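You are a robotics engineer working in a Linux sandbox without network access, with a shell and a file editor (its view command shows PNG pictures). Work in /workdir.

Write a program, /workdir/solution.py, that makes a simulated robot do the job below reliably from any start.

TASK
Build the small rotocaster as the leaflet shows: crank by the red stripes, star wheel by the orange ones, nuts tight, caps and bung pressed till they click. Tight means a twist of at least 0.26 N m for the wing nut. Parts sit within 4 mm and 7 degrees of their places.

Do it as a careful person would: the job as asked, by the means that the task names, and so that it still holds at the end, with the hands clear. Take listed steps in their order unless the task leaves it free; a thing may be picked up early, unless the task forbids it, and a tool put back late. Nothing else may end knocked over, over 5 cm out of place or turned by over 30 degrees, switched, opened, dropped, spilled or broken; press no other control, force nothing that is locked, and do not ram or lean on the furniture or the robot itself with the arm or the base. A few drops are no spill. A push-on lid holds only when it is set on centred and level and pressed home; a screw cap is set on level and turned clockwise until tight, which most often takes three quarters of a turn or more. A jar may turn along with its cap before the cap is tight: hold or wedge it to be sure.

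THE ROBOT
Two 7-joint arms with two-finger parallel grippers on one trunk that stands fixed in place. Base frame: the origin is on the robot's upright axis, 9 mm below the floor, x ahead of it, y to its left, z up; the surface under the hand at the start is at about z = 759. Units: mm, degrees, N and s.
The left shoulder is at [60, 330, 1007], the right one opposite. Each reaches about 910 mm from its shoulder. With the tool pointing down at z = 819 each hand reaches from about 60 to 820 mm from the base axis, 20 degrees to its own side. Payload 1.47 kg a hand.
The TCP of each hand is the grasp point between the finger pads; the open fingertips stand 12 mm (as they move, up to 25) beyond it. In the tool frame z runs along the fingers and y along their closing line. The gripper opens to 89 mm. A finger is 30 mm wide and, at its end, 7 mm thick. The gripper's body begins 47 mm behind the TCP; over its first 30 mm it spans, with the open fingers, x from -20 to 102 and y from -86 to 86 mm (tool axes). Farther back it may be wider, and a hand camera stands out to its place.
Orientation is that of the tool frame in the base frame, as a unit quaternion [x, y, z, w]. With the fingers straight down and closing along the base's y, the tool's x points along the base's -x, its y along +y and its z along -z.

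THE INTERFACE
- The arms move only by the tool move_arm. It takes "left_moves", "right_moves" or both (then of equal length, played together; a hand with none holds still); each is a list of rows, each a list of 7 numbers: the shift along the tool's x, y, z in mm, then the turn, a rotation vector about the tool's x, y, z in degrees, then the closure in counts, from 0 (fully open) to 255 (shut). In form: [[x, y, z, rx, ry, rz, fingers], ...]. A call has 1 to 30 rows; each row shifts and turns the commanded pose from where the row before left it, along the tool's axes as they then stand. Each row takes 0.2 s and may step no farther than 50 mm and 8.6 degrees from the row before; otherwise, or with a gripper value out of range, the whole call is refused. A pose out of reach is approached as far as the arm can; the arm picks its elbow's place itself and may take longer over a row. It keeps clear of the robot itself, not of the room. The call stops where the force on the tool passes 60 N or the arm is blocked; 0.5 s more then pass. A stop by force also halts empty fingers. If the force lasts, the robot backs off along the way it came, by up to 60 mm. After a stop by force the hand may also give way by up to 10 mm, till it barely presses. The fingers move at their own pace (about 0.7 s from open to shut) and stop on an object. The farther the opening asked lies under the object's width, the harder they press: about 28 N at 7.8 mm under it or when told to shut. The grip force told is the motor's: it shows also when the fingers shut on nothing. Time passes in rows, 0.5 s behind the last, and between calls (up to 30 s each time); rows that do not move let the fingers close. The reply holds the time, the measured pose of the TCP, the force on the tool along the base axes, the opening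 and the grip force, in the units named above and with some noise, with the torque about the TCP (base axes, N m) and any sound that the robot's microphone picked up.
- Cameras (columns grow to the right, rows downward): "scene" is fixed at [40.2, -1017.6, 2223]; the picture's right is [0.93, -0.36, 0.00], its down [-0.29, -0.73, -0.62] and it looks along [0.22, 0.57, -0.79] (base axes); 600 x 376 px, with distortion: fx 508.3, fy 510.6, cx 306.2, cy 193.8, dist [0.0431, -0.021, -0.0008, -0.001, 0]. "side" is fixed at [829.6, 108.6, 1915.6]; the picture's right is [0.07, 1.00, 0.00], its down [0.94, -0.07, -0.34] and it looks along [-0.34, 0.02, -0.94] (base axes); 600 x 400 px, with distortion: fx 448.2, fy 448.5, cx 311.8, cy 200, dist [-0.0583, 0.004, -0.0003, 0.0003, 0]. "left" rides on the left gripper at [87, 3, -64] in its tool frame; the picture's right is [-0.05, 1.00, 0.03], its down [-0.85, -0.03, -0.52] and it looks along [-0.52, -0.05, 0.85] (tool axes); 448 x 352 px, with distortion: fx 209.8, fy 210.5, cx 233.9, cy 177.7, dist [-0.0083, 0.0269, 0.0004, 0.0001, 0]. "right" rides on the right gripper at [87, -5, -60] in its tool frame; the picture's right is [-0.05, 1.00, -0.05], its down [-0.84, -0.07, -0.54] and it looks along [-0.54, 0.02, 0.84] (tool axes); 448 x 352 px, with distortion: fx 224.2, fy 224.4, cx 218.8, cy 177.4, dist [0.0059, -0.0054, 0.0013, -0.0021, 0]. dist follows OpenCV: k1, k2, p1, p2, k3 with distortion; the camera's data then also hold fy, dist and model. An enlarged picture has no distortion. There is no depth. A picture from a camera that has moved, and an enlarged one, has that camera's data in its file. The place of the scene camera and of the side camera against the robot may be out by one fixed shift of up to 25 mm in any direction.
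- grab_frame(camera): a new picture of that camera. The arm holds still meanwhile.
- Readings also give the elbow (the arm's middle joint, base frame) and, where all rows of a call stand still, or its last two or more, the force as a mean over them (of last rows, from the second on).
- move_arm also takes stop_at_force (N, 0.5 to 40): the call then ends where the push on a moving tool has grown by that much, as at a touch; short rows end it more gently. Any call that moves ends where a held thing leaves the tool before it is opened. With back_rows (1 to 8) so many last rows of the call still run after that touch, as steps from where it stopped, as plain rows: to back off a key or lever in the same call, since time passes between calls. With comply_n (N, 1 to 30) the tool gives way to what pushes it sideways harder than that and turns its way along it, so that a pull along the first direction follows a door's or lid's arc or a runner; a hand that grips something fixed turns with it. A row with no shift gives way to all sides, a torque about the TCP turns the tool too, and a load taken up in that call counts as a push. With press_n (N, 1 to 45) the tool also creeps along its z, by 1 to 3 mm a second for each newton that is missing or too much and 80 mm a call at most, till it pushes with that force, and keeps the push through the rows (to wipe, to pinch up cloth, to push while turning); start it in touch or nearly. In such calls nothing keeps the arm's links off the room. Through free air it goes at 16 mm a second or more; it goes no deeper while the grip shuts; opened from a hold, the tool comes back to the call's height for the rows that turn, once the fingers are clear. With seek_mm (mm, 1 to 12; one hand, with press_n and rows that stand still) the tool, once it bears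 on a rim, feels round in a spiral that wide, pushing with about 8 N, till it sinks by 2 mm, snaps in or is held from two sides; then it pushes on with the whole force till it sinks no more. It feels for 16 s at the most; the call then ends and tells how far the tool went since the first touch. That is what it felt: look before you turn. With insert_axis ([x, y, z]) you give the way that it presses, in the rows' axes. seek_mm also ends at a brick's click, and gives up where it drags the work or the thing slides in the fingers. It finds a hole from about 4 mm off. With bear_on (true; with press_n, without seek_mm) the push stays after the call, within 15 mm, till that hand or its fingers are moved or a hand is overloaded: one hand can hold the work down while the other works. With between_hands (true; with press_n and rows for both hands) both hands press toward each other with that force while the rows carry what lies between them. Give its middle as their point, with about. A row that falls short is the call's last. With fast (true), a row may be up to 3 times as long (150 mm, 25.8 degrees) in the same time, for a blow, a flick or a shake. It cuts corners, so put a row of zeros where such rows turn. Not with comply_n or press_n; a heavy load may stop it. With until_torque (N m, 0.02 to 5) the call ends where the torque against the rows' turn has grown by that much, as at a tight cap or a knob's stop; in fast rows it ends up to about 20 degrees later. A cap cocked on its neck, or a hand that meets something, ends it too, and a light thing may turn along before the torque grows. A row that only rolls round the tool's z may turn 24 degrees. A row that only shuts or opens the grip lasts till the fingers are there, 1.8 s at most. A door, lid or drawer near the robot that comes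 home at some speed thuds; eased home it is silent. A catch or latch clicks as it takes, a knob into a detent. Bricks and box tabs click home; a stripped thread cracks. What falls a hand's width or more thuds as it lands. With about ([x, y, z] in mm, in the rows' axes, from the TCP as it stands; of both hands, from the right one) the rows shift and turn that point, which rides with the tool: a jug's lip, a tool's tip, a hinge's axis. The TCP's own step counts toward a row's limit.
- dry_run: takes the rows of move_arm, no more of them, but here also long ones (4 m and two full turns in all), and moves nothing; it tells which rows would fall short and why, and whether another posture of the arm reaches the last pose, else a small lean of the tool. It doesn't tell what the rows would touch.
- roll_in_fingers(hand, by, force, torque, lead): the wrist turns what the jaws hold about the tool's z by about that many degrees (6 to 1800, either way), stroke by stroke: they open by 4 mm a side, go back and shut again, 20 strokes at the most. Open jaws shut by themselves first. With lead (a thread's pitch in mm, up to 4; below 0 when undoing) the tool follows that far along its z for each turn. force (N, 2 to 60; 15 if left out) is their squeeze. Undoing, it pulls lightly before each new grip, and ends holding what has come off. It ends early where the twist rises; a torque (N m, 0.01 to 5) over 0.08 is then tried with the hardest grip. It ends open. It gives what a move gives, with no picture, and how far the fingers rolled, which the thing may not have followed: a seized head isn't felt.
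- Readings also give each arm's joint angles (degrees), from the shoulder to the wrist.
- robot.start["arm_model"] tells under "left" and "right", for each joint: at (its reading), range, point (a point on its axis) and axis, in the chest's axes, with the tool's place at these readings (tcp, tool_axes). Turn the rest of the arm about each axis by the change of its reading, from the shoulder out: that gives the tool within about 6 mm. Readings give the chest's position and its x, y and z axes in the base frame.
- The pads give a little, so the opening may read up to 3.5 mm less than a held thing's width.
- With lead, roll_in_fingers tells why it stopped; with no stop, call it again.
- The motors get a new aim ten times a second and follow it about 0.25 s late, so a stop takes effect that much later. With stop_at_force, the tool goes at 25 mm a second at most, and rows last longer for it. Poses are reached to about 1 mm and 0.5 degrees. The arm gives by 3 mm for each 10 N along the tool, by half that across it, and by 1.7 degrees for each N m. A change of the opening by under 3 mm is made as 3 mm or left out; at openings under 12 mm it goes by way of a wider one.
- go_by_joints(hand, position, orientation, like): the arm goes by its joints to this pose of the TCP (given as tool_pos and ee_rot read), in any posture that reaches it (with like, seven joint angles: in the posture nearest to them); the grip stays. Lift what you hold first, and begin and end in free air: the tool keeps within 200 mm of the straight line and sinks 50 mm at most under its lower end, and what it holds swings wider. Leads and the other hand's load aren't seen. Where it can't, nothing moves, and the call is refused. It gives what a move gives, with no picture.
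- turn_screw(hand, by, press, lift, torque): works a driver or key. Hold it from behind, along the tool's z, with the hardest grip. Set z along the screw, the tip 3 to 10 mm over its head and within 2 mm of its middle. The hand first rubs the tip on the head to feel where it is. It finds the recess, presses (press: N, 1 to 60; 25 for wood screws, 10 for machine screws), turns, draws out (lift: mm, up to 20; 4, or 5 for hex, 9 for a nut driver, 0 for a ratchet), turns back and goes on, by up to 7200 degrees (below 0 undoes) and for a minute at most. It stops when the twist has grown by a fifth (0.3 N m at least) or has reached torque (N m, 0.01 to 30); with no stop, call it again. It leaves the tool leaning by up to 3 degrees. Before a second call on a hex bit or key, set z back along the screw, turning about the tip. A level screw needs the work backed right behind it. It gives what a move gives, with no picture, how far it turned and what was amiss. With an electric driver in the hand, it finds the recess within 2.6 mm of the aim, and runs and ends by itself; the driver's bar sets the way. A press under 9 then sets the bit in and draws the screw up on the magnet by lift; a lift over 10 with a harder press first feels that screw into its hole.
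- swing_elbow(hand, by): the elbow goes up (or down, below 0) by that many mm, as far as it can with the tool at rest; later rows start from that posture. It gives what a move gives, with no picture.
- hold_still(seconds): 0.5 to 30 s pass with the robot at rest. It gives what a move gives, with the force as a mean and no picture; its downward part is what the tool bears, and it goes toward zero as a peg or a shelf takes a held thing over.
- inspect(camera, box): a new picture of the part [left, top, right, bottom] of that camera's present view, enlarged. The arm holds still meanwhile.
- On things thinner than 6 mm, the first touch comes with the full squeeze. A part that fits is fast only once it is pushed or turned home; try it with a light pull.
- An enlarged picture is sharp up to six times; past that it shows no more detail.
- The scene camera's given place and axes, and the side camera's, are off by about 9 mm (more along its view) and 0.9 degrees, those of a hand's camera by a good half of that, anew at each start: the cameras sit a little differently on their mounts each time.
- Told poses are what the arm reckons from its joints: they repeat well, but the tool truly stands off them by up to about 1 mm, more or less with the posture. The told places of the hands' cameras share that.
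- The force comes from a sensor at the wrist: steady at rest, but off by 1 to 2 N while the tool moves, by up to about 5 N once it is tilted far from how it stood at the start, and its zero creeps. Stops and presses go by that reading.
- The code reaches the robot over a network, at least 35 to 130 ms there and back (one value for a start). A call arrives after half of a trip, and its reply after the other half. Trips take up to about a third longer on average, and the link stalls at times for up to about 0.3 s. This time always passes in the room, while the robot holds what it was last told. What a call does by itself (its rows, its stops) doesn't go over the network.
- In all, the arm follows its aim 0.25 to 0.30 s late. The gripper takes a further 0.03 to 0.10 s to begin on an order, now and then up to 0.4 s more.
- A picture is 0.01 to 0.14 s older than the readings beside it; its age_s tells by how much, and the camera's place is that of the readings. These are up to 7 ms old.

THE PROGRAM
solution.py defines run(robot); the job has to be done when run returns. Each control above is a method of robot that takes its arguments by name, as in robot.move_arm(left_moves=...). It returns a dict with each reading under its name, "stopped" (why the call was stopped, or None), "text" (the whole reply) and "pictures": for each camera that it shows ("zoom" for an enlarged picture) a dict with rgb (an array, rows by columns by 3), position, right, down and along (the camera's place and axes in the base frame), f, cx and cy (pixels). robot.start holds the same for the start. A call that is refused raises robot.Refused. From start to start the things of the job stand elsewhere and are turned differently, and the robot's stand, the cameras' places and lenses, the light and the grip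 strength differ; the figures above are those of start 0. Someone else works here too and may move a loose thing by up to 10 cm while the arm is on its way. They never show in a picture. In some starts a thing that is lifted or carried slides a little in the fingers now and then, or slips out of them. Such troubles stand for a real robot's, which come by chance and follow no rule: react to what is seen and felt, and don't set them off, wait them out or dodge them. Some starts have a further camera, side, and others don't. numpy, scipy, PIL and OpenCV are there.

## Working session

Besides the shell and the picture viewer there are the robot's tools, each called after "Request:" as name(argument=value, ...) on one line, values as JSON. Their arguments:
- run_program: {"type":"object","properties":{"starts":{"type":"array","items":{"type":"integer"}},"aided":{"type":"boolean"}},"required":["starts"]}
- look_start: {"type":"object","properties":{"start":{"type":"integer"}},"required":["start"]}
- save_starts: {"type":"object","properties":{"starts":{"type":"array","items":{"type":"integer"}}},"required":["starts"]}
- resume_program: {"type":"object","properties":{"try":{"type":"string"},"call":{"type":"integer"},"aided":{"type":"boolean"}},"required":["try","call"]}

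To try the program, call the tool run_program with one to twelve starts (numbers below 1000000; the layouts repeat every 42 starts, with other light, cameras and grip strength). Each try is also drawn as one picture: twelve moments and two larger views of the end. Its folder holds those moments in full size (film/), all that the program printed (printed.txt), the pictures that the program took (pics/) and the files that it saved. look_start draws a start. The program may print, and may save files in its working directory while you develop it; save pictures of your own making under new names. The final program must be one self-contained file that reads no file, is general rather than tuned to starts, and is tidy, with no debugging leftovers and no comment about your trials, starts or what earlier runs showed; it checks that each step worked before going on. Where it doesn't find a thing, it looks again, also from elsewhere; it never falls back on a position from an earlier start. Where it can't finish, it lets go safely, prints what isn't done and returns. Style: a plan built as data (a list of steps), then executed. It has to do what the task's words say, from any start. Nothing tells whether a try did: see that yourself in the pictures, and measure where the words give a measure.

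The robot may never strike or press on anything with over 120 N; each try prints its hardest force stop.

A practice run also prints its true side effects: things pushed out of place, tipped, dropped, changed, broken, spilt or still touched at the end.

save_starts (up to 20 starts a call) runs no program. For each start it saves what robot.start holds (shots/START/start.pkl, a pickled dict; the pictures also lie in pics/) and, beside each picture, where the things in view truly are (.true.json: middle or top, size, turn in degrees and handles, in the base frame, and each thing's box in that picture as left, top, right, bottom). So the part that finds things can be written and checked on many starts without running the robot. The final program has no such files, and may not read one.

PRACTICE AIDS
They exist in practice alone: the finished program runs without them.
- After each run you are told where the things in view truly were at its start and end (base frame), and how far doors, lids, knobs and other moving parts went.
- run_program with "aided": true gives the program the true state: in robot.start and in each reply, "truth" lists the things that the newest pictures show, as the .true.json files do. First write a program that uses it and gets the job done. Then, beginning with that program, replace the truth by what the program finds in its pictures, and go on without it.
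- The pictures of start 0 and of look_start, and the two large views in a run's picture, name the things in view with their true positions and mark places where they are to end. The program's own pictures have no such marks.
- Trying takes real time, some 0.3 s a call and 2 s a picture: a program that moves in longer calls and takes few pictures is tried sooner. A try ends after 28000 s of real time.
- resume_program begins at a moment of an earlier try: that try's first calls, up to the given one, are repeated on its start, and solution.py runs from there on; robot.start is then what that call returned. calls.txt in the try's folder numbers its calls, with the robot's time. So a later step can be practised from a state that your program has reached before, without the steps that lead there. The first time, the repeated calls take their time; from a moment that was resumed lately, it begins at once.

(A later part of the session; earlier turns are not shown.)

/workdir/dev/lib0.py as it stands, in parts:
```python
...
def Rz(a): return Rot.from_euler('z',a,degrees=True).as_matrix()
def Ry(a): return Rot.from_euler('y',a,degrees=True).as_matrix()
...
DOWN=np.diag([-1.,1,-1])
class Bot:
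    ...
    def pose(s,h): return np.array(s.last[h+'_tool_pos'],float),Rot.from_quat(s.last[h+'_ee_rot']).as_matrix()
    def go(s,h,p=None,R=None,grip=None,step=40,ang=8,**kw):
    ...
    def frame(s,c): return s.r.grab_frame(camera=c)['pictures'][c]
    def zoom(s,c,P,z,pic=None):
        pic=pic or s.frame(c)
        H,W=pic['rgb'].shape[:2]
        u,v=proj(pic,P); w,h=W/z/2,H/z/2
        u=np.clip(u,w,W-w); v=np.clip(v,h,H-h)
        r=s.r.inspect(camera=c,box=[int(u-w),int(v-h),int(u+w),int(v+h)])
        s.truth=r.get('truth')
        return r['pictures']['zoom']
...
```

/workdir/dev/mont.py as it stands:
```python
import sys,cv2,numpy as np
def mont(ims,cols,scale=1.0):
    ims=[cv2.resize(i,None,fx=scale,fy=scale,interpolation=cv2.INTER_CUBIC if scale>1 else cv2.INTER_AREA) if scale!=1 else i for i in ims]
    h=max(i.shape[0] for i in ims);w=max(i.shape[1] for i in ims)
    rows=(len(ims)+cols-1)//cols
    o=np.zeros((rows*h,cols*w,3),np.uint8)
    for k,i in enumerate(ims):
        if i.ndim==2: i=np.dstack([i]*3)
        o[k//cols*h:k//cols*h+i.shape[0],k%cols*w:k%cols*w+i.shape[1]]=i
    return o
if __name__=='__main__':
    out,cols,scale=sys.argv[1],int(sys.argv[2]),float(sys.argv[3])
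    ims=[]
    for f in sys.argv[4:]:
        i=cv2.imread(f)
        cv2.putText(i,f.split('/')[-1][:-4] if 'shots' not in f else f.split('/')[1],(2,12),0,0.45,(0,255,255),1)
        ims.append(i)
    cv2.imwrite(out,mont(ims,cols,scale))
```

```bash
cd /workdir; ls runs/003_start0/pics | head -30; cat > /tmp/a.py <<'E'
import cv2,json,glob,numpy as np
fs=sorted(glob.glob('runs/003_start0/pics/*_zoom.png'))
F=940
o=np.zeros((1300,1900,3),np.uint8)
for f in fs:
    j=json.load(open(f[:-4]+'.json')); im=cv2.imread(f)
    s=F/j['f']
    M=np.array([[s,0,950-s*j['cx']],[0,s,650-s*j['cy']]])
    w=cv2.warpAffine(im,M,(1900,1300),flags=cv2.INTER_CUBIC); m=cv2.warpAffine(np.ones(im.shape[:2],np.uint8),M,(1900,1300),flags=0)
    m=cv2.erode(m,np.ones((5,5)))
    o[m>0]=w[m>0]
ys,xs=np.nonzero(o.sum(2))
cv2.imwrite('/tmp/m.png',o[ys.min():ys.max(),xs.min():xs.max()][::-1,::-1])
E
python3 /tmp/a.py
```

```text
000_left.json
000_left.png
000_right.json
000_right.png
000_scene.json
000_scene.png
000_side.json
000_side.png
003_left.json
003_left.png
004_zoom.json
004_zoom.png
005_zoom.json
005_zoom.png
006_zoom.json
006_zoom.png
007_zoom.json
007_zoom.png
008_zoom.json
008_zoom.png
009_zoom.json
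009_zoom.png
010_zoom.json
010_zoom.png
011_zoom.json
011_zoom.png
012_zoom.json
012_zoom.png
013_zoom.json
013_zoom.png
```

View /tmp/m.png

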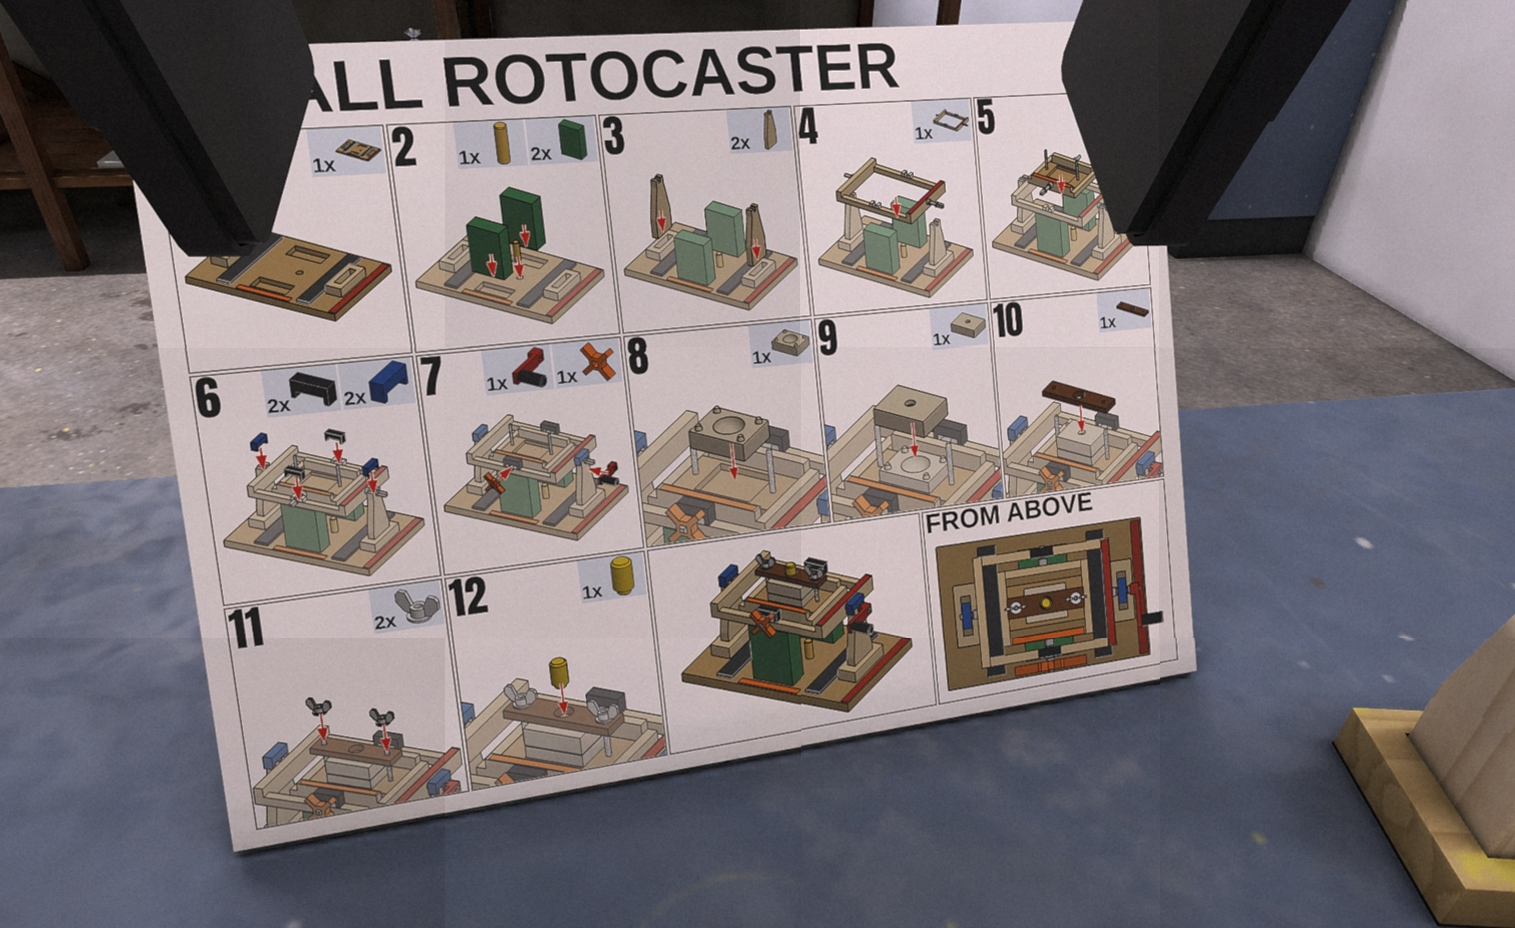

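```bash
cd /workdir && cat dev/lib0.py > solution.py; cat >> solution.py <<'E'
def run(robot):
    b=Bot(robot)
    b.go('right',[367,-300,1111])
    b.go('left',[600,120,1080],Ry(-25)@DOWN)
    b.go('left',[720,90,990],Rz(17)@Ry(-25)@DOWN)
    pic=b.frame('left')
    for v in range(5):
        for u in range(6):
            robot.inspect(camera='left',box=[20+u*70,30+v*55,20+u*70+75,30+v*55+59])
E
python3 dev/mont.py /tmp/m.png 3 1 shots/{1,2,3,4,5,6,7,8,9}/pics/000_side.png
```

```text
(no output)
```

Request:
run_program(starts=[0], aided=true)

```text
start 0: the program ran to its end; ended at 8 s after 34 calls; force stops 0; side effects: none; picture: runs/004_start0/film.png
truly, at the start (base frame, mm): caster base board middle [487.0, 142.0, 779.0], turned -163.0 degrees; upright middle [715.0, -181.0, 833.0], turned 174.0 degrees; frame rest middle [454.0, 519.0, 815.0], turned 126.0 degrees; upright middle [709.0, -237.0, 833.0], turned 174.0 degrees; frame rest middle [395.0, 604.0, 815.0], turned -104.0 degrees; striker peg middle [780.0, -297.0, 781.0], turned -173.0 degrees; outer frame middle [644.0, 541.0, 772.0], turned 58.0 degrees; inner frame middle [340.0, 314.0, 791.0], turned -84.0 degrees; star wheel middle [648.0, -293.0, 779.0], turned 78.0 degrees; crank middle [611.0, -45.0, 768.0], turned 119.0 degrees; lower mould half middle [496.0, -390.0, 772.0], turned -109.0 degrees; upper mould half middle [368.0, -430.0, 770.0], turned 12.0 degrees; clamp batten middle [496.0, -263.0, 764.0], turned 114.0 degrees; blue bearing cap middle [560.0, -330.0, 769.0], turned -82.0 degrees; blue bearing cap middle [602.0, -143.0, 766.0], turned 155.0 degrees; black bearing cap middle [647.0, -409.0, 766.0], turned -29.0 degrees
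truly, at the end (base frame, mm): caster base board middle [487.0, 142.0, 779.0], turned -163.0 degrees; upright middle [715.0, -181.0, 833.0], turned 174.0 degrees; frame rest middle [454.0, 519.0, 815.0], turned 126.0 degrees; upright middle [709.0, -237.0, 833.0], turned 174.0 degrees; frame rest middle [395.0, 604.0, 815.0], turned -104.0 degrees; striker peg middle [780.0, -297.0, 781.0], turned -173.0 degrees; outer frame middle [644.0, 541.0, 772.0], turned 58.0 degrees; inner frame middle [340.0, 314.0, 791.0], turned -84.0 degrees; star wheel middle [648.0, -293.0, 779.0], turned 78.0 degrees; crank middle [611.0, -45.0, 768.0], turned 119.0 degrees; lower mould half middle [496.0, -390.0, 772.0], turned -109.0 degrees; upper mould half middle [368.0, -430.0, 770.0], turned 12.0 degrees; clamp batten middle [496.0, -263.0, 764.0], turned 114.0 degrees; blue bearing cap middle [560.0, -330.0, 769.0], turned -82.0 degrees; blue bearing cap middle [602.0, -143.0, 766.0], turned 155.0 degrees; black bearing cap middle [647.0, -409.0, 766.0], turned -29.0 degrees
```

View /tmp/m.png

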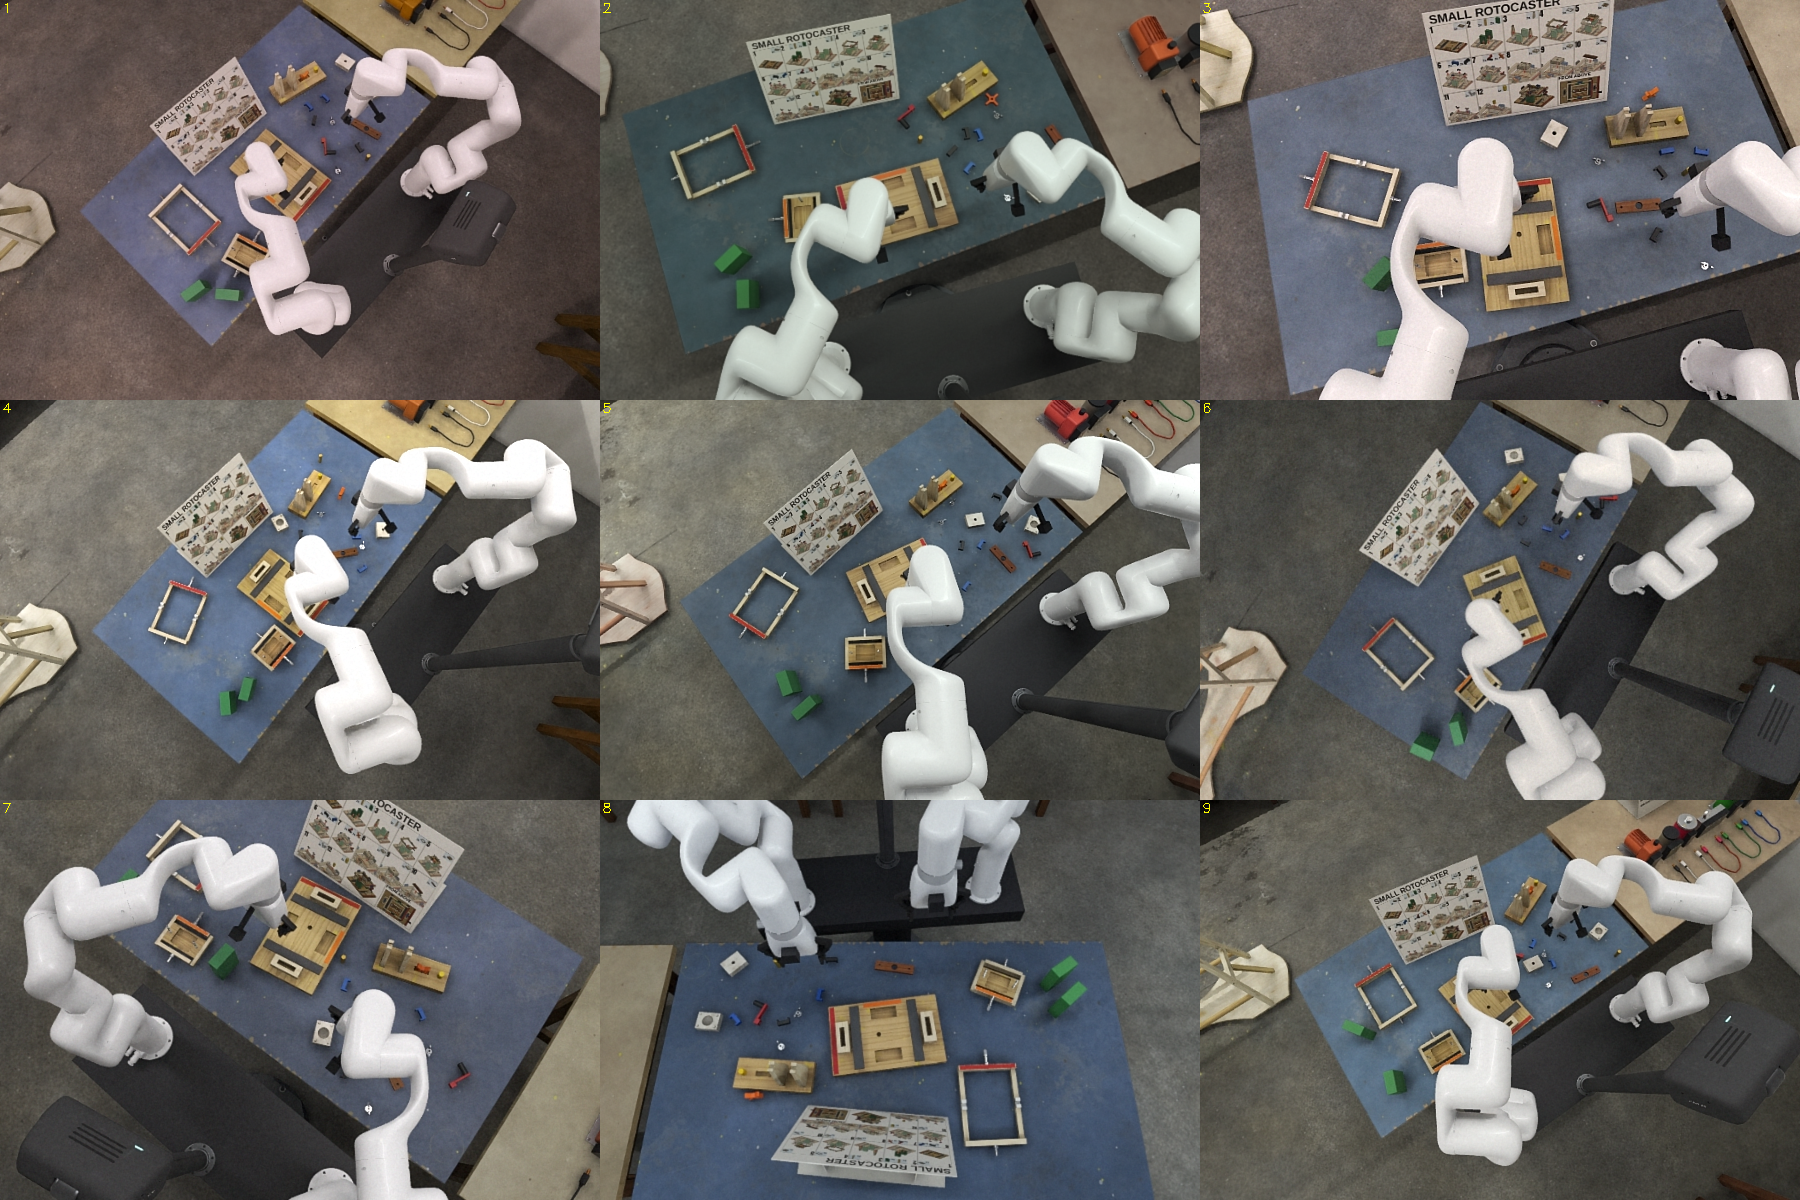

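```bash
cd /workdir; cat > /tmp/a.py <<'E'
import cv2,json,glob,numpy as np
fs=sorted(glob.glob('runs/004_start0/pics/*_zoom.png'))
F=1250
o=np.zeros((2100,2800,3),np.uint8)
for f in fs:
    j=json.load(open(f[:-4]+'.json')); im=cv2.imread(f)
    s=F/j['f']
    M=np.array([[s,0,1400-s*j['cx']],[0,s,1050-s*j['cy']]])
    w=cv2.warpAffine(im,M,(2800,2100),flags=cv2.INTER_CUBIC); m=cv2.warpAffine(np.ones(im.shape[:2],np.uint8),M,(2800,2100),flags=0)
    m=cv2.erode(m,np.ones((5,5)))
    o[m>0]=w[m>0]
ys,xs=np.nonzero(o.sum(2))
o=o[ys.min():ys.max(),xs.min():xs.max()][::-1,::-1]
print(o.shape)
cv2.imwrite('dev/leaf.png',o)
E
python3 /tmp/a.py; cat > /tmp/b.py <<'E'
import json,glob,collections
D=collections.defaultdict(list)
for s in range(20):
    seen=set()
    for f in glob.glob(f'shots/{s}/pics/*.true.json'):
        for t in json.load(open(f))['things']:
            k=(t['name'],tuple(t['centre']))
            if k in seen: continue
            seen.add(k); D[t['name']].append((s,t))
for n,l in D.items():
    print(n)
    print(' | '.join(f"{s}:{','.join(str(int(v)) for v in t['centre'][:2])} y{int(t['yaw'])} t{t['tilt']} {'x'.join(str(int(v)) for v in t['size'])} z{int(t['foot_top_z'][0])}-{int(t['foot_top_z'][1])}" for s,t in l))
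E
python3 /tmp/b.py
```

```text
(1652, 2501, 3)
caster base board
0:487,142 y-163 t0 317x205x40 z759-799 | 1:493,49 y-176 t0 366x237x46 z757-803 | 2:466,22 y92 t0 334x216x42 z743-785 | 3:459,39 y-7 t0 317x205x40 z744-784 | 4:530,176 y-177 t0 331x214x42 z755-797 | 5:527,69 y-103 t0 329x213x42 z753-795 | 6:427,23 y143 t0 355x230x45 z751-796 | 7:583,183 y11 t0 319x207x40 z743-784 | 8:577,-51 y-87 t0 331x214x42 z754-796 | 9:404,158 y-174 t0 352x228x45 z755-800 | 10:505,72 y27 t0 324x210x41 z742-783 | 11:496,43 y168 t0 358x232x45 z753-798 | 12:543,-115 y53 t0 344x223x43 z741-785 | 13:621,60 y95 t0 353x228x45 z747-792 | 14:545,-109 y-85 t0 335x217x42 z747-789 | 15:539,-41 y-173 t0 360x233x46 z755-801 | 16:494,109 y-2 t0 353x229x45 z749-794 | 17:603,-72 y-5 t0 335x217x42 z752-794 | 18:534,-38 y-91 t0 367x238x46 z749-796 | 19:490,44 y-82 t0 344x223x44 z746-790
upright
0:715,-181 y174 t0 56x14x132 z767-899 | 0:709,-237 y174 t0 56x14x132 z767-899 | 1:761,-223 y167 t0 65x16x153 z766-918 | 1:747,-286 y167 t0 65x16x153 z766-918 | 2:751,-202 y-159 t0 59x15x139 z751-890 | 2:772,-257 y-159 t0 59x15x139 z751-890 | 3:691,-285 y175 t0 56x14x132 z751-884 | 3:685,-341 y175 t0 56x14x132 z751-884 | 4:733,-143 y-169 t0 58x15x138 z763-901 | 4:744,-200 y-169 t0 58x15x138 z763-901 | 5:705,-199 y-178 t0 58x15x137 z761-898 | 5:708,-257 y-178 t0 58x15x137 z761-898 | 6:657,-279 y170 t0 63x16x148 z760-908 | 6:646,-341 y168 t0 63x16x148 z760-908 | 7:666,-43 y-160 t0 56x14x133 z751-884 | 7:685,-95 y-160 t0 56x14x133 z751-884 | 8:688,-293 y-8 t0 58x15x138 z761-900 | 8:679,-351 y172 t0 58x15x138 z761-900 | 9:676,-188 y-155 t0 62x16x147 z764-911 | 9:703,-244 y-155 t0 62x16x147 z764-911 | 10:816,-308 y163 t0 57x14x135 z750-885 | 10:800,-363 y163 t0 57x14x135 z750-885 | 11:658,-297 y-157 t0 63x16x149 z761-911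 | 11:682,-355 y-157 t0 63x16x149 z761-911 | 12:699,-402 y157 t0 61x15x143 z749-893 | 12:675,-458 y157 t0 61x15x143 z749-893 | 13:762,-288 y-7 t0 62x16x147 z755-902 | 13:754,-349 y173 t0 62x16x147 z755-902 | 14:720,-404 y168 t0 59x15x140 z754-894 | 14:707,-461 y168 t0 59x15x140 z754-894 | 15:704,-262 y-168 t0 64x16x150 z764-914 | 15:717,-325 y-168 t0 64x16x150 z764-914 | 16:698,-180 y-169 t0 62x16x147 z758-905 | 16:710,-241 y-169 t0 62x16x147 z758-905 | 17:742,-258 y-167 t0 59x15x140 z760-900 | 17:755,-316 y-167 t0 59x15x140 z760-900 | 18:746,-306 y176 t0 65x16x153 z758-911 | 18:741,-371 y176 t0 65x16x153 z758-911 | 19:684,-152 y178 t0 61x15x144 z754-898 | 19:682,-213 y178 t0 61x15x144 z754-898
frame rest
0:454,519 y126 t0 75x34x111 z759-870 | 0:395,604 y-104 t0 75x34x111 z759-870 | 1:283,529 y-141 t0 86x39x128 z757-885 | 1:384,608 y81 t0 86x39x128 z757-885 | 2:308,505 y170 t0 79x35x117 z743-859 | 2:416,527 y121 t0 79x35x117 z743-859 | 3:305,370 y-97 t0 75x34x111 z744-855 | 3:455,379 y126 t0 75x34x111 z744-855 | 4:372,546 y-62 t0 78x35x116 z755-871 | 4:392,630 y-41 t0 78x35x116 z755-871 | 5:360,587 y93 t0 77x35x115 z753-868 | 5:462,592 y164 t0 77x35x115 z753-868 | 6:407,639 y-172 t0 84x38x124 z751-875 | 6:335,516 y-43 t0 84x38x124 z751-875 | 7:352,672 y1 t0 75x34x111 z743-855 | 7:355,301 y0 t0 75x34x111 z743-855 | 8:445,487 y121 t0 78x35x116 z754-869 | 8:531,494 y-54 t0 78x35x116 z754-869 | 9:576,640 y35 t0 83x37x123 z755-878 | 9:321,618 y162 t0 83x37x123 z755-878 | 10:408,518 y165 t0 76x34x113 z742-856 | 10:417,410 y-9 t0 76x34x113 z742-856 | 11:597,473 y131 t0 84x38x125 z753-878 | 11:451,535 y109 t0 84x38x125 z753-878 | 12:363,376 y57 t0 81x36x120 z741-861 | 12:527,489 y9 t0 81x36x120 z741-861 | 13:500,333 y-151 t0 83x37x123 z747-870 | 13:352,511 y-26 t0 83x37x123 z747-870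 | 14:473,396 y-35 t0 79x35x117 z747-863 | 14:593,290 y75 t0 79x35x117 z747-863 | 15:352,432 y-16 t0 85x38x126 z755-881 | 15:453,538 y-142 t0 85x38x126 z755-881 | 16:277,487 y45 t0 83x37x123 z749-872 | 16:353,622 y-88 t0 83x37x123 z749-872 | 17:486,505 y-100 t0 79x35x117 z752-869 | 17:314,436 y60 t0 79x35x117 z752-869 | 18:367,429 y-60 t0 86x39x128 z749-878 | 18:512,434 y-149 t0 86x39x128 z749-878 | 19:370,548 y116 t0 81x36x120 z746-866 | 19:707,296 y-137 t0 81x36x120 z746-866
striker peg
0:780,-297 y-173 t0 13x13x44 z759-803 | 1:276,-259 y-90 t0 15x15x51 z757-808 | 2:650,-103 y-72 t0 14x13x46 z743-789 | 3:536,-431 y38 t0 13x13x44 z744-788 | 4:831,-396 y99 t0 14x13x46 z755-801 | 5:467,-423 y-9 t0 14x13x45 z753-799 | 6:360,-455 y-124 t0 15x14x49 z751-801 | 7:587,49 y47 t0 13x13x44 z743-787 | 8:315,-382 y-37 t0 14x13x46 z754-799 | 9:269,-451 y120 t0 15x14x49 z755-804 | 10:520,-610 y-28 t0 13x13x45 z742-787 | 11:350,-419 y-48 t0 15x14x50 z753-802 | 12:286,-272 y30 t0 14x14x48 z741-789 | 13:374,-531 y-136 t0 15x14x49 z747-796 | 14:333,-370 y-2 t0 14x13x46 z747-793 | 15:455,-192 y136 t0 15x14x50 z755-805 | 16:713,-436 y-109 t0 15x14x49 z749-798 | 17:490,-666 y-164 t0 14x13x46 z752-798 | 18:292,-554 y-42 t0 15x15x51 z749-800 | 19:671,-495 y-104 t0 14x14x48 z746-794
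outer frame
0:644,541 y58 t0 283x159x26 z759-785 | 1:629,454 y-178 t0 326x183x30 z757-787 | 2:744,536 y-80 t0 298x167x28 z743-770 | 3:700,437 y63 t0 283x159x26 z744-770 | 4:794,514 y-67 t0 295x166x27 z755-782 | 5:763,518 y110 t0 293x165x27 z753-780 | 6:703,408 y-13 t0 317x178x29 z751-781 | 7:553,626 y-86 t0 285x160x26 z743-769 | 8:796,229 y177 t0 295x166x27 z754-781 | 9:677,491 y1 t0 314x176x29 z755-784 | 10:696,442 y-57 t0 289x162x27 z742-769 | 11:782,416 y-124 t0 319x179x29 z753-782 | 12:862,297 y-145 t0 306x172x28 z741-770 | 13:794,411 y31 t0 314x176x29 z747-776 | 14:816,367 y65 t0 298x167x28 z747-774 | 15:780,340 y11 t0 321x180x30 z755-785 | 16:635,527 y-96 t0 315x177x29 z749-778 | 17:663,307 y-85 t0 299x168x28 z752-780 | 18:724,431 y147 t0 327x184x30 z749-780 | 19:807,475 y139 t0 307x172x28 z746-775
inner frame
0:340,314 y-84 t0 140x184x64 z759-824 | 1:355,375 y16 t0 161x212x74 z757-831 | 2:502,320 y171 t0 147x194x68 z743-811 | 3:464,249 y85 t0 140x184x64 z744-808 | 4:401,373 y-88 t0 146x192x67 z755-822 | 5:377,336 y-126 t0 145x191x67 z753-820 | 6:359,357 y78 t0 157x206x72 z751-824 | 7:347,456 y98 t0 141x185x65 z743-808 | 8:446,308 y62 t0 146x192x67 z754-821 | 9:324,414 y-92 t0 156x204x72 z755-827 | 10:414,264 y-60 t0 143x188x66 z742-808 | 11:404,327 y-42 t0 158x208x73 z753-826 | 12:557,266 y-108 t0 152x199x70 z741-811 | 13:358,325 y-179 t0 156x204x72 z747-818 | 14:398,235 y179 t0 148x194x68 z747-815 | 15:357,255 y-72 t0 159x209x73 z755-828 | 16:391,361 y-85 t0 156x205x72 z749-821 | 17:446,275 y-178 t0 148x194x68 z752-820 | 18:439,269 y4 t0 162x213x75 z749-824 | 19:350,377 y76 t0 152x199x70 z746-816
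star wheel
0:648,-293 y78 t0 40x13x40 z759-800 | 1:733,-350 y77 t0 46x15x46 z777-823 | 2:730,-369 y72 t90 42x14x42 z743-757 | 3:771,-408 y103 t0 40x13x40 z744-784 | 4:646,-322 y107 t0 42x14x42 z755-797 | 5:710,-316 y92 t0 42x14x42 z771-812 | 6:635,-404 y80 t0 45x15x45 z770-815 | 7:704,-149 y110 t0 41x13x41 z760-801 | 8:730,-436 y94 t0 42x14x42 z754-796 | 9:730,-301 y115 t0 45x15x45 z774-819 | 10:783,-418 y73 t0 41x13x41 z760-801 | 11:800,-409 y164 t0 45x15x45 z753-798 | 12:730,-559 y-73 t0 44x14x44 z741-785 | 13:602,-386 y-32 t0 45x15x45 z747-792 | 14:598,-478 y-19 t0 42x14x42 z747-789 | 15:641,-391 y0 t0 46x15x46 z755-801 | 16:629,-412 y-118 t0 45x15x45 z749-794 | 17:700,-487 y-82 t0 43x14x43 z752-795 | 18:601,-427 y126 t0 47x15x47 z749-796 | 19:597,-311 y-134 t0 44x14x44 z746-790
crank
0:611,-45 y119 t0 50x66x17 z759-776 | 1:433,-187 y-134 t0 58x76x19 z757-777 | 2:737,-90 y-155 t0 53x70x18 z743-761 | 3:489,-181 y95 t0 50x66x17 z744-761 | 4:442,-497 y144 t0 53x69x18 z755-773 | 5:290,-422 y-116 t0 52x69x17 z753-771 | 6:281,-580 y119 t0 56x74x19 z751-770 | 7:525,-408 y66 t0 51x67x17 z743-760 | 8:472,-444 y-120 t0 53x69x18 z754-771 | 9:511,-62 y124 t0 56x74x19 z755-774 | 10:482,-437 y34 t0 52x68x17 z742-760 | 11:484,-509 y15 t0 57x75x19 z753-772 | 12:315,-619 y37 t0 55x72x18 z741-760 | 13:479,-431 y-162 t0 56x74x19 z747-766 | 14:440,-686 y-42 t0 53x70x18 z747-764 | 15:451,-584 y-90 t0 57x75x19 z755-774 | 16:444,-233 y163 t0 56x74x19 z749-768 | 17:378,-624 y38 t0 53x70x18 z752-770 | 18:387,-657 y96 t0 58x77x19 z749-769 | 19:348,-471 y-52 t0 55x72x18 z746-765
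lower mould half
0:496,-390 y-109 t0 65x50x25 z759-784 | 1:478,-514 y158 t0 75x58x29 z757-786 | 2:401,-424 y-59 t0 69x53x27 z743-769 | 3:380,-652 y37 t0 65x50x25 z744-769 | 4:751,-38 y-21 t0 68x53x26 z755-781 | 5:358,-497 y-64 t0 68x52x26 z753-779 | 6:726,-545 y-138 t0 73x56x28 z751-780 | 7:380,-44 y-153 t0 66x51x25 z743-769 | 8:492,-590 y80 t0 68x53x26 z754-780 | 9:402,-454 y-75 t0 73x56x28 z755-783 | 10:665,-563 y-7 t0 67x52x26 z742-768 | 11:570,-597 y16 t0 74x57x28 z753-781 | 12:391,-570 y46 t0 71x55x27 z741-769 | 13:388,-397 y93 t0 73x56x28 z747-775 | 14:326,-225 y145 t0 69x53x27 z747-773 | 15:691,-581 y73 t0 74x57x29 z755-784 | 16:501,-455 y-145 t0 73x56x28 z749-777 | 17:516,-573 y-63 t0 69x53x27 z752-779 | 18:385,-518 y-66 t0 76x58x29 z749-779 | 19:575,-489 y-102 t0 71x55x27 z746-774
upper mould half
0:368,-430 y12 t0 65x50x21 z759-780 | 1:659,-547 y8 t0 75x58x24 z757-781 | 2:528,-381 y3 t0 69x53x22 z743-765 | 3:721,-121 y-43 t0 65x50x21 z744-765 | 4:402,-307 y131 t0 68x53x21 z755-777 | 5:521,-328 y61 t0 68x52x21 z753-775 | 6:478,-562 y-50 t0 73x56x23 z751-774 | 7:475,-118 y6 t0 66x51x21 z743-764 | 8:299,-526 y-51 t0 68x53x21 z754-775 | 9:437,-113 y82 t0 73x56x23 z755-778 | 10:469,-191 y-117 t0 67x52x21 z742-763 | 11:510,-154 y-25 t0 74x57x23 z753-776 | 12:461,-383 y87 t0 71x55x22 z741-764 | 13:541,-530 y70 t0 73x56x23 z747-770 | 14:386,-524 y-73 t0 69x53x22 z747-768 | 15:464,-392 y-54 t0 74x57x23 z755-778 | 16:563,-131 y-132 t0 73x56x23 z749-772 | 17:539,-408 y-153 t0 69x53x22 z752-774 | 18:440,-397 y-150 t0 76x58x24 z750-773 | 19:324,40 y-61 t0 71x55x22 z746-769
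clamp batten
0:496,-263 y114 t0 119x30x9 z759-769 | 1:371,-364 y-169 t0 138x34x11 z757-768 | 2:536,-539 y-164 t0 126x31x10 z743-753 | 3:480,-285 y-98 t0 119x30x9 z744-753 | 4:462,-114 y53 t0 125x31x10 z755-765 | 5:333,-306 y-1 t0 124x31x10 z753-763 | 6:326,-212 y-170 t0 134x33x10 z751-762 | 7:421,-251 y-118 t0 120x30x9 z743-753 | 8:353,-9 y-104 t0 125x31x10 z754-763 | 9:272,-280 y-99 t0 133x33x10 z755-766 | 10:631,-101 y21 t0 122x31x10 z742-752 | 11:311,-213 y-94 t0 135x34x11 z753-763 | 12:392,-375 y-83 t0 129x32x10 z741-751 | 13:389,-130 y41 t0 133x33x10 z747-757 | 14:436,-394 y165 t0 126x32x10 z747-756 | 15:325,-134 y96 t0 136x34x11 z755-766 | 16:412,-319 y172 t0 133x33x10 z749-760 | 17:360,-55 y-139 t0 126x32x10 z752-762 | 18:298,-190 y127 t0 138x35x11 z749-760 | 19:339,-280 y-67 t0 130x32x10 z746-756
blue bearing cap
0:560,-330 y-82 t0 36x13x19 z759-778 | 0:602,-143 y155 t90 36x13x19 z759-772 | 1:627,-267 y-7 t90 42x15x22 z757-772 | 2:624,-292 y6 t90 38x14x20 z743-757 | 2:525,-232 y125 t90 38x14x20 z743-757 | 3:605,-403 y-93 t0 36x13x19 z744-763 | 4:358,-115 y-105 t90 38x14x19 z755-769 | 4:467,-212 y-138 t90 38x14x19 z755-769 | 5:430,-280 y109 t90 38x14x19 z753-767 | 5:340,-120 y102 t90 38x14x19 z753-767 | 6:444,-348 y-166 t90 41x15x21 z751-766 | 7:534,-4 y-162 t90 37x13x19 z743-756 | 7:602,-224 y61 t90 37x13x19 z743-756 | 8:430,-248 y-11 t90 38x14x19 z754-767 | 8:491,-511 y-140 t90 38x14x19 z754-767 | 9:393,-187 y-14 t90 40x15x21 z755-770 | 9:521,-172 y-58 t90 40x15x21 z755-770 | 10:583,-277 y-51 t90 37x13x19 z742-756 | 11:514,-350 y83 t90 41x15x21 z753-768 | 11:800,-539 y84 t90 41x15x21 z753-768 | 12:484,-517 y-105 t90 39x14x20 z741-755 | 13:559,-422 y-91 t0 40x15x21 z747-768 | 14:619,-401 y130 t90 38x14x20 z747-760 | 15:467,-306 y-176 t90 41x15x21 z755-770 | 16:380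,-257 y152 t90 41x15x21 z749-764 | 17:639,-469 y-70 t90 38x14x20 z752-766 | 17:603,-268 y150 t90 38x14x20 z752-766 | 18:602,-345 y16 t90 42x15x22 z749-765 | 18:288,-319 y-132 t90 42x15x22 z749-765 | 19:325,-142 y-88 t90 39x14x20 z746-760 | 19:494,-431 y-133 t90 39x14x20 z746-760
black bearing cap
0:647,-409 y-29 t90 36x13x19 z759-772 | 1:562,-234 y-59 t0 42x15x22 z757-779 | 1:335,-277 y166 t90 42x15x22 z757-772 | 2:592,-193 y-59 t0 38x14x20 z743-763 | 3:396,-306 y133 t90 36x13x19 z744-757 | 3:553,-369 y22 t90 36x13x19 z744-757 | 4:651,-62 y137 t90 38x14x19 z755-769 | 5:476,-216 y-51 t90 38x14x19 z753-767 | 6:492,-248 y-176 t90 41x15x21 z751-766 | 6:549,-324 y-98 t90 41x15x21 z751-766 | 7:334,-155 y30 t90 37x13x19 z743-756 | 8:509,-361 y100 t90 38x14x19 z754-767 | 9:555,-497 y164 t90 40x15x21 z755-770 | 10:632,-187 y-119 t90 37x13x19 z742-756 | 10:481,-306 y-103 t90 37x13x19 z742-756 | 11:576,-404 y6 t90 41x15x21 z753-768 | 12:541,-406 y-92 t90 39x14x20 z741-755 | 12:574,-432 y-107 t0 39x14x20 z741-762 | 13:633,-471 y77 t90 40x15x21 z747-761 | 13:466,-257 y-50 t90 40x15x21 z747-761 | 14:299,-411 y118 t90 38x14x20 z747-760 | 14:496,-463 y-41 t90 38x14x20 z747-760 | 15:329,-360 y-141 t90 41x15x21 z755-770 | 15:551,-224 y-120 t90 41x15x21 z755-770 | 16:601,-388 y100 t0 41x15x21 z749-770 | 16:530,-278 y-120 t0 41x15x21 z749-770 | 17:650,-549 y-37 t90 38x14x20 z752-766 | 18:599,-280 y-70 t0 42x15x22 z750-771 | 19:335,-38 y61 t90 39x14x20 z746-760
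```

View /workdir/dev/leaf.png

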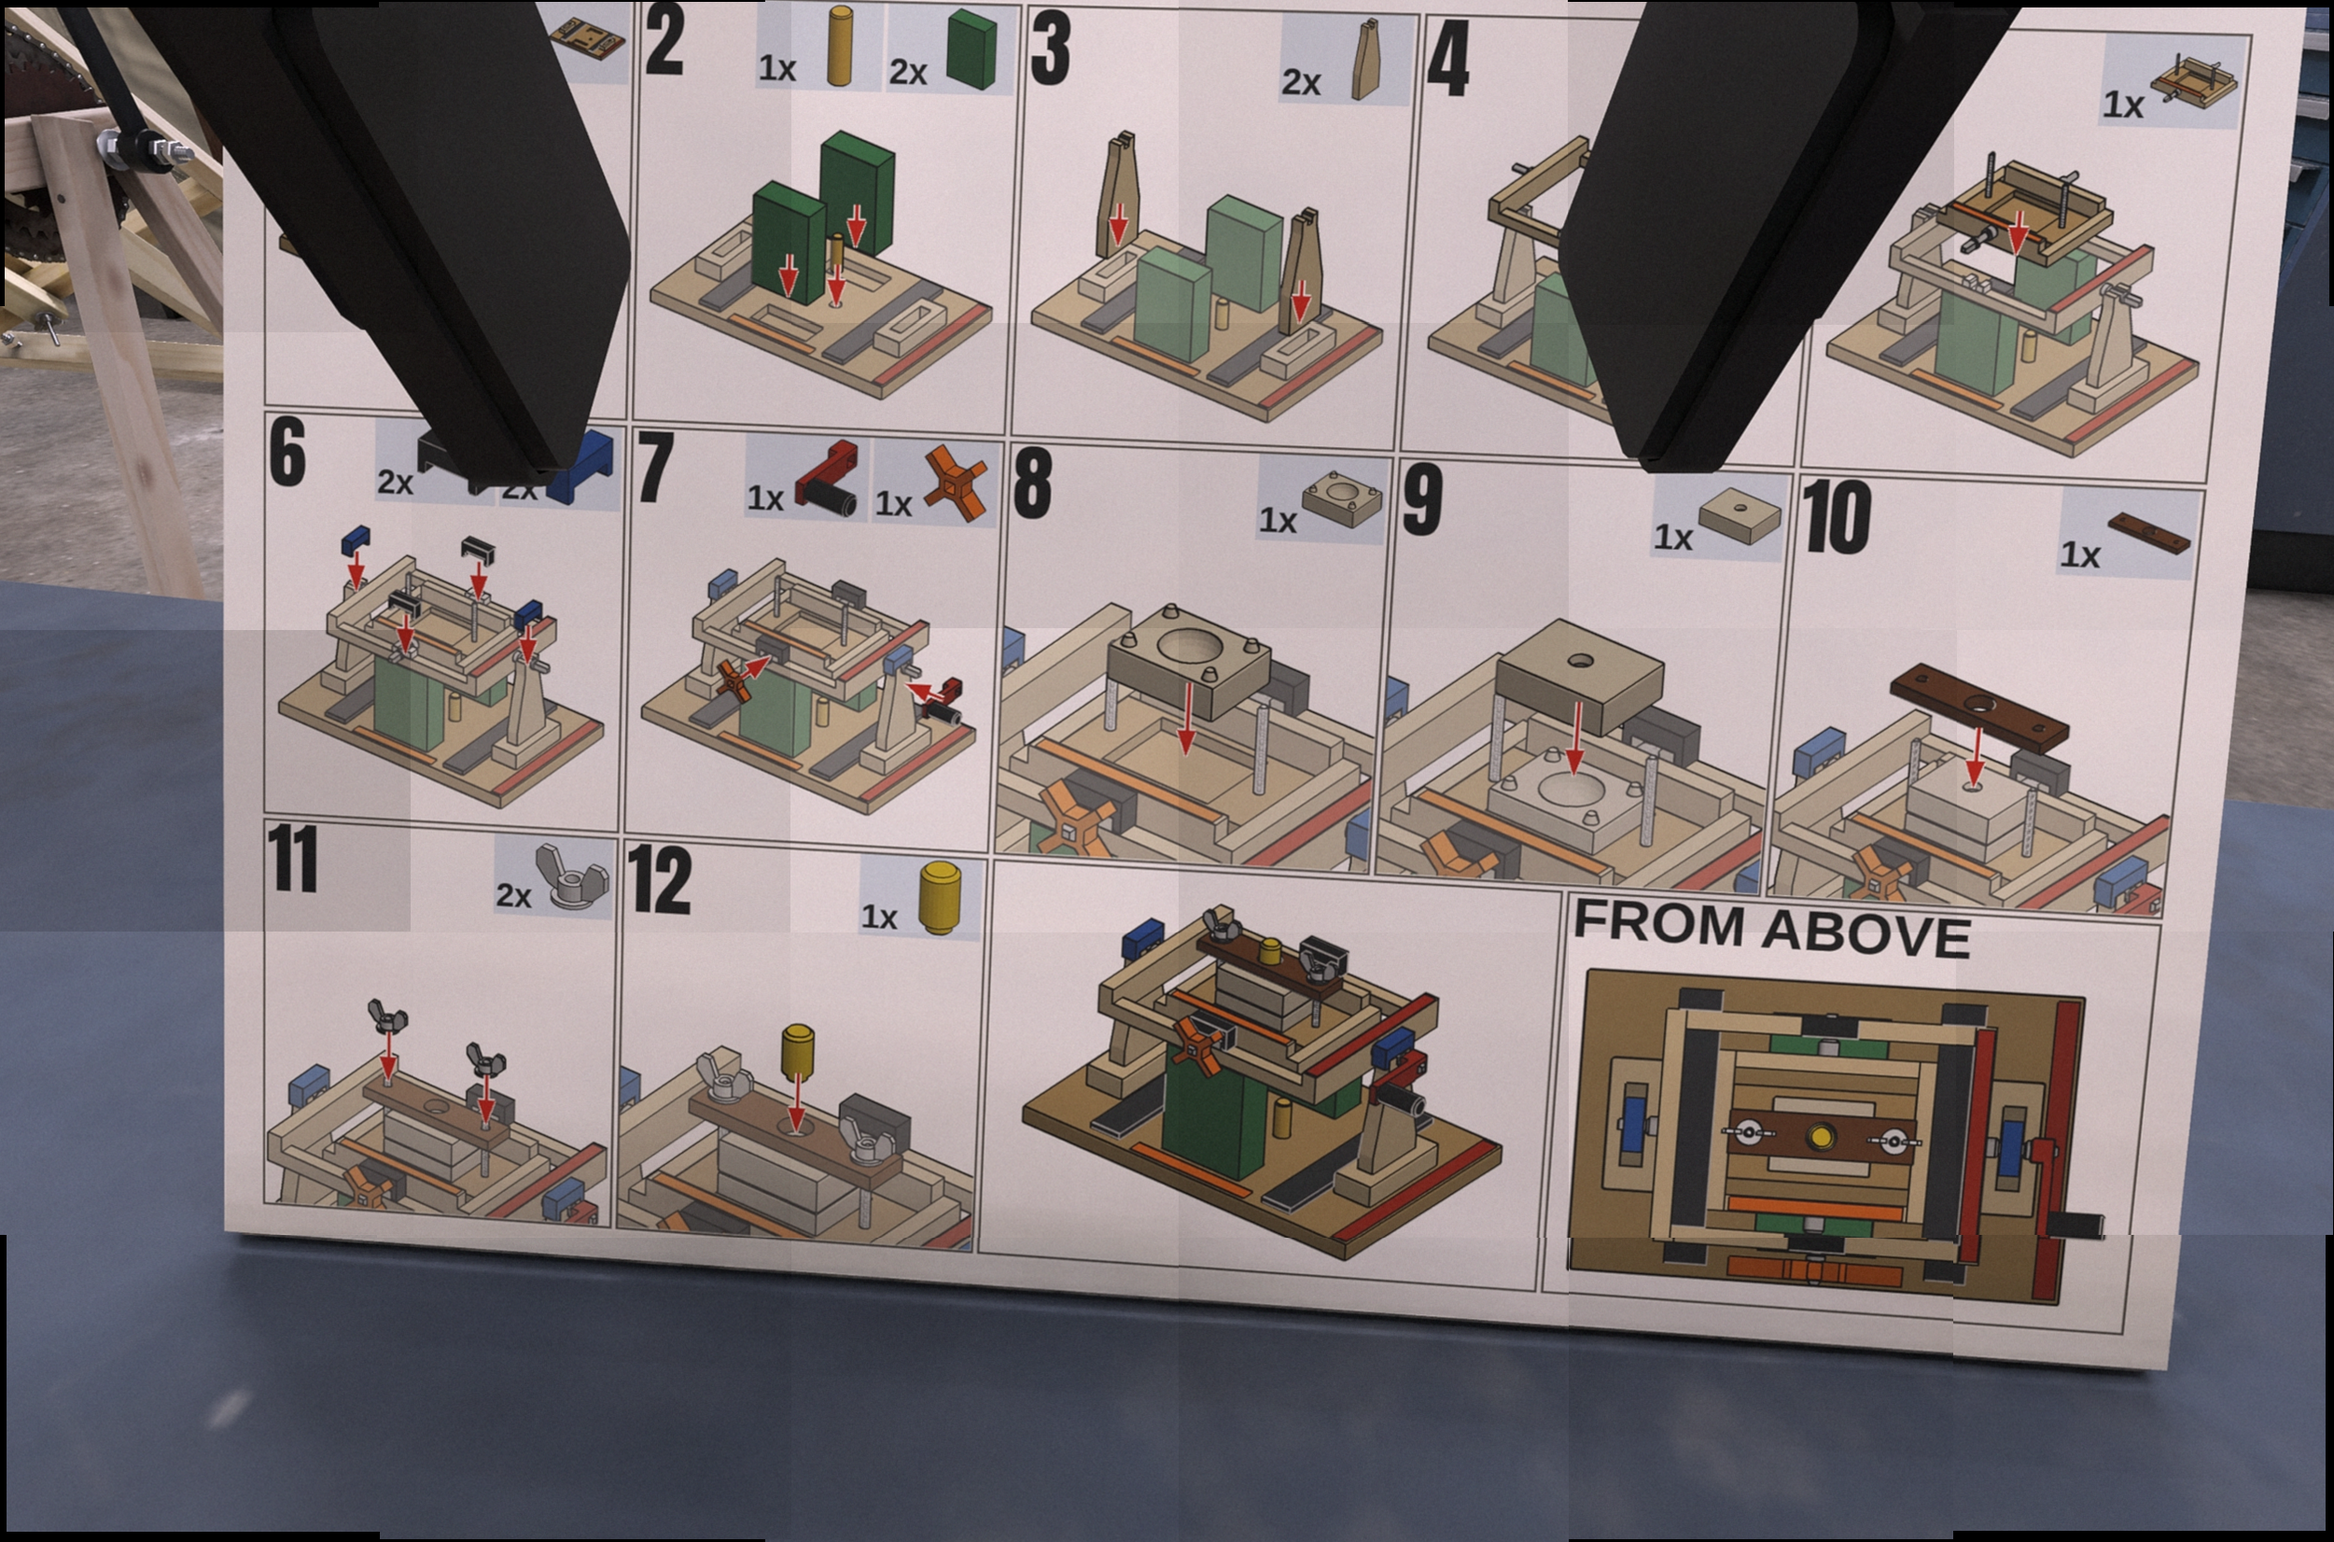

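```bash
cd /workdir
cat dev/lib0.py > solution.py; cat >> solution.py <<'E'
def run(robot):
    b=Bot(robot); yaw={'left':-180.,'right':180.}
    shots=[]
    def toolR(psi): return Rz(psi-180)@DOWN
    def goto(h,p,psi):
        p0,_=b.pose(h); n=int(np.ceil(abs(psi-yaw[h])/150+1e-6))
        for i in range(1,n+1):
            b.go(h,p0+(np.array(p)-p0)*i/n,toolR(yaw[h]+(psi-yaw[h])*i/n))
        yaw[h]=psi
    def view(h,name,P,psi,beta,hgt,size):
        P=np.array(P,float); R=toolR(psi); d=(759+hgt+74-P[2])/np.cos(np.radians(beta))
        C=P+d*(np.sin(np.radians(beta))*R[:,0]+np.array([0,0,np.cos(np.radians(beta))]))
        goto(h,C-R@np.array([87,0,-62]),psi)
        p,R=b.pose(h); p0=np.array(robot.start[h+'_tool_pos']); R0=Rot.from_quat(robot.start[h+'_ee_rot']).as_matrix()
        pic=dict(robot.start['pictures'][h]); M=R@R0.T
        pic['position']=p+M@(pic['position']-p0)
        for k in('right','down','along'): pic[k]=M@pic[k]
        z=float(np.clip(352/(size/((P-pic['position'])@pic['along'])*pic['f']),1.01,6))
        zp=b.zoom(h,P,z,pic)
        shots.append(dict(name=name,hand=h,pic=zp,p=p,R=R,q=b.last[h+'_joint angles']))
    goto('right',[367,-300,1111],180)
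    for psi,beta,hg in[(-170,25,250),(-120,35,200),(-60,30,260),(0,15,220),(60,35,200),(110,20,300)]:
        view('left','board',[487,142,775],psi,beta,hg,300)
    for P in([363,104,790],[487,142,775],[611,180,790],[470,200,775]):
        for psi,beta in[(100,45),(-165,45)]: view('left','boardd',P,psi,beta,150,130)
    for psi,beta in[(-140,45),(-84,5),(-84,50),(6,50),(96,45)]: view('left','inner',[340,314,780],psi,beta,140,170)
    for psi,beta in[(58,5),(-32,25),(-122,45),(-170,45)]: view('left','outer',[644,541,775],psi,beta,160,260)
    for P in([705,640,775],[580,440,775],[700,490,775],[572,572,775]):
        for psi,beta in[(-150,50),(-32,25)]: view('left','outerd',P,psi,beta,140,80)
    view('left','rest',[430,560,820],-60,45,170,200)
    goto('left',[350,450,1100],-90)
    for psi,beta,hg in[(170,25,250),(120,15,200),(60,10,260),(0,15,220),(-60,35,200),(-110,20,300)]:
        view('right','board',[487,142,775],psi,beta,hg,300)
    for psi,beta in[(-96,50),(-30,5),(84,45),(174,50)]: view('right','rack',[708,-255,810],psi,beta,190,220)
    view('right','uptop',[712,-210,885],120,55,170,90)
    view('right','bung',[697,-355,790],170,50,160,70)
    for name,P,size in[('star',[648,-293,779],65),('crank',[611,-45,768],90),('lower',[496,-390,772],90),('upper',[368,-430,770],90),('batten',[496,-263,764],120),('cap',[602,-143,766],60),('nut',[565,-262,770],50)]:
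        for psi,beta in[(150,50),(90,5),(-70,45)]: view('right',name,P,psi,beta,160,size)
    pickle.dump((robot.start,shots),open('shots.pkl','wb'))
    goto('right',[400,-400,1000],0)
    for g in(0,128,255):
        b.go('right',grip=g); print(b.last['right_finger_gap'])
        b.zoom('scene',[400,-400,1060],5,robot.start['pictures']['scene'])
E
```

```text
(no output)
```

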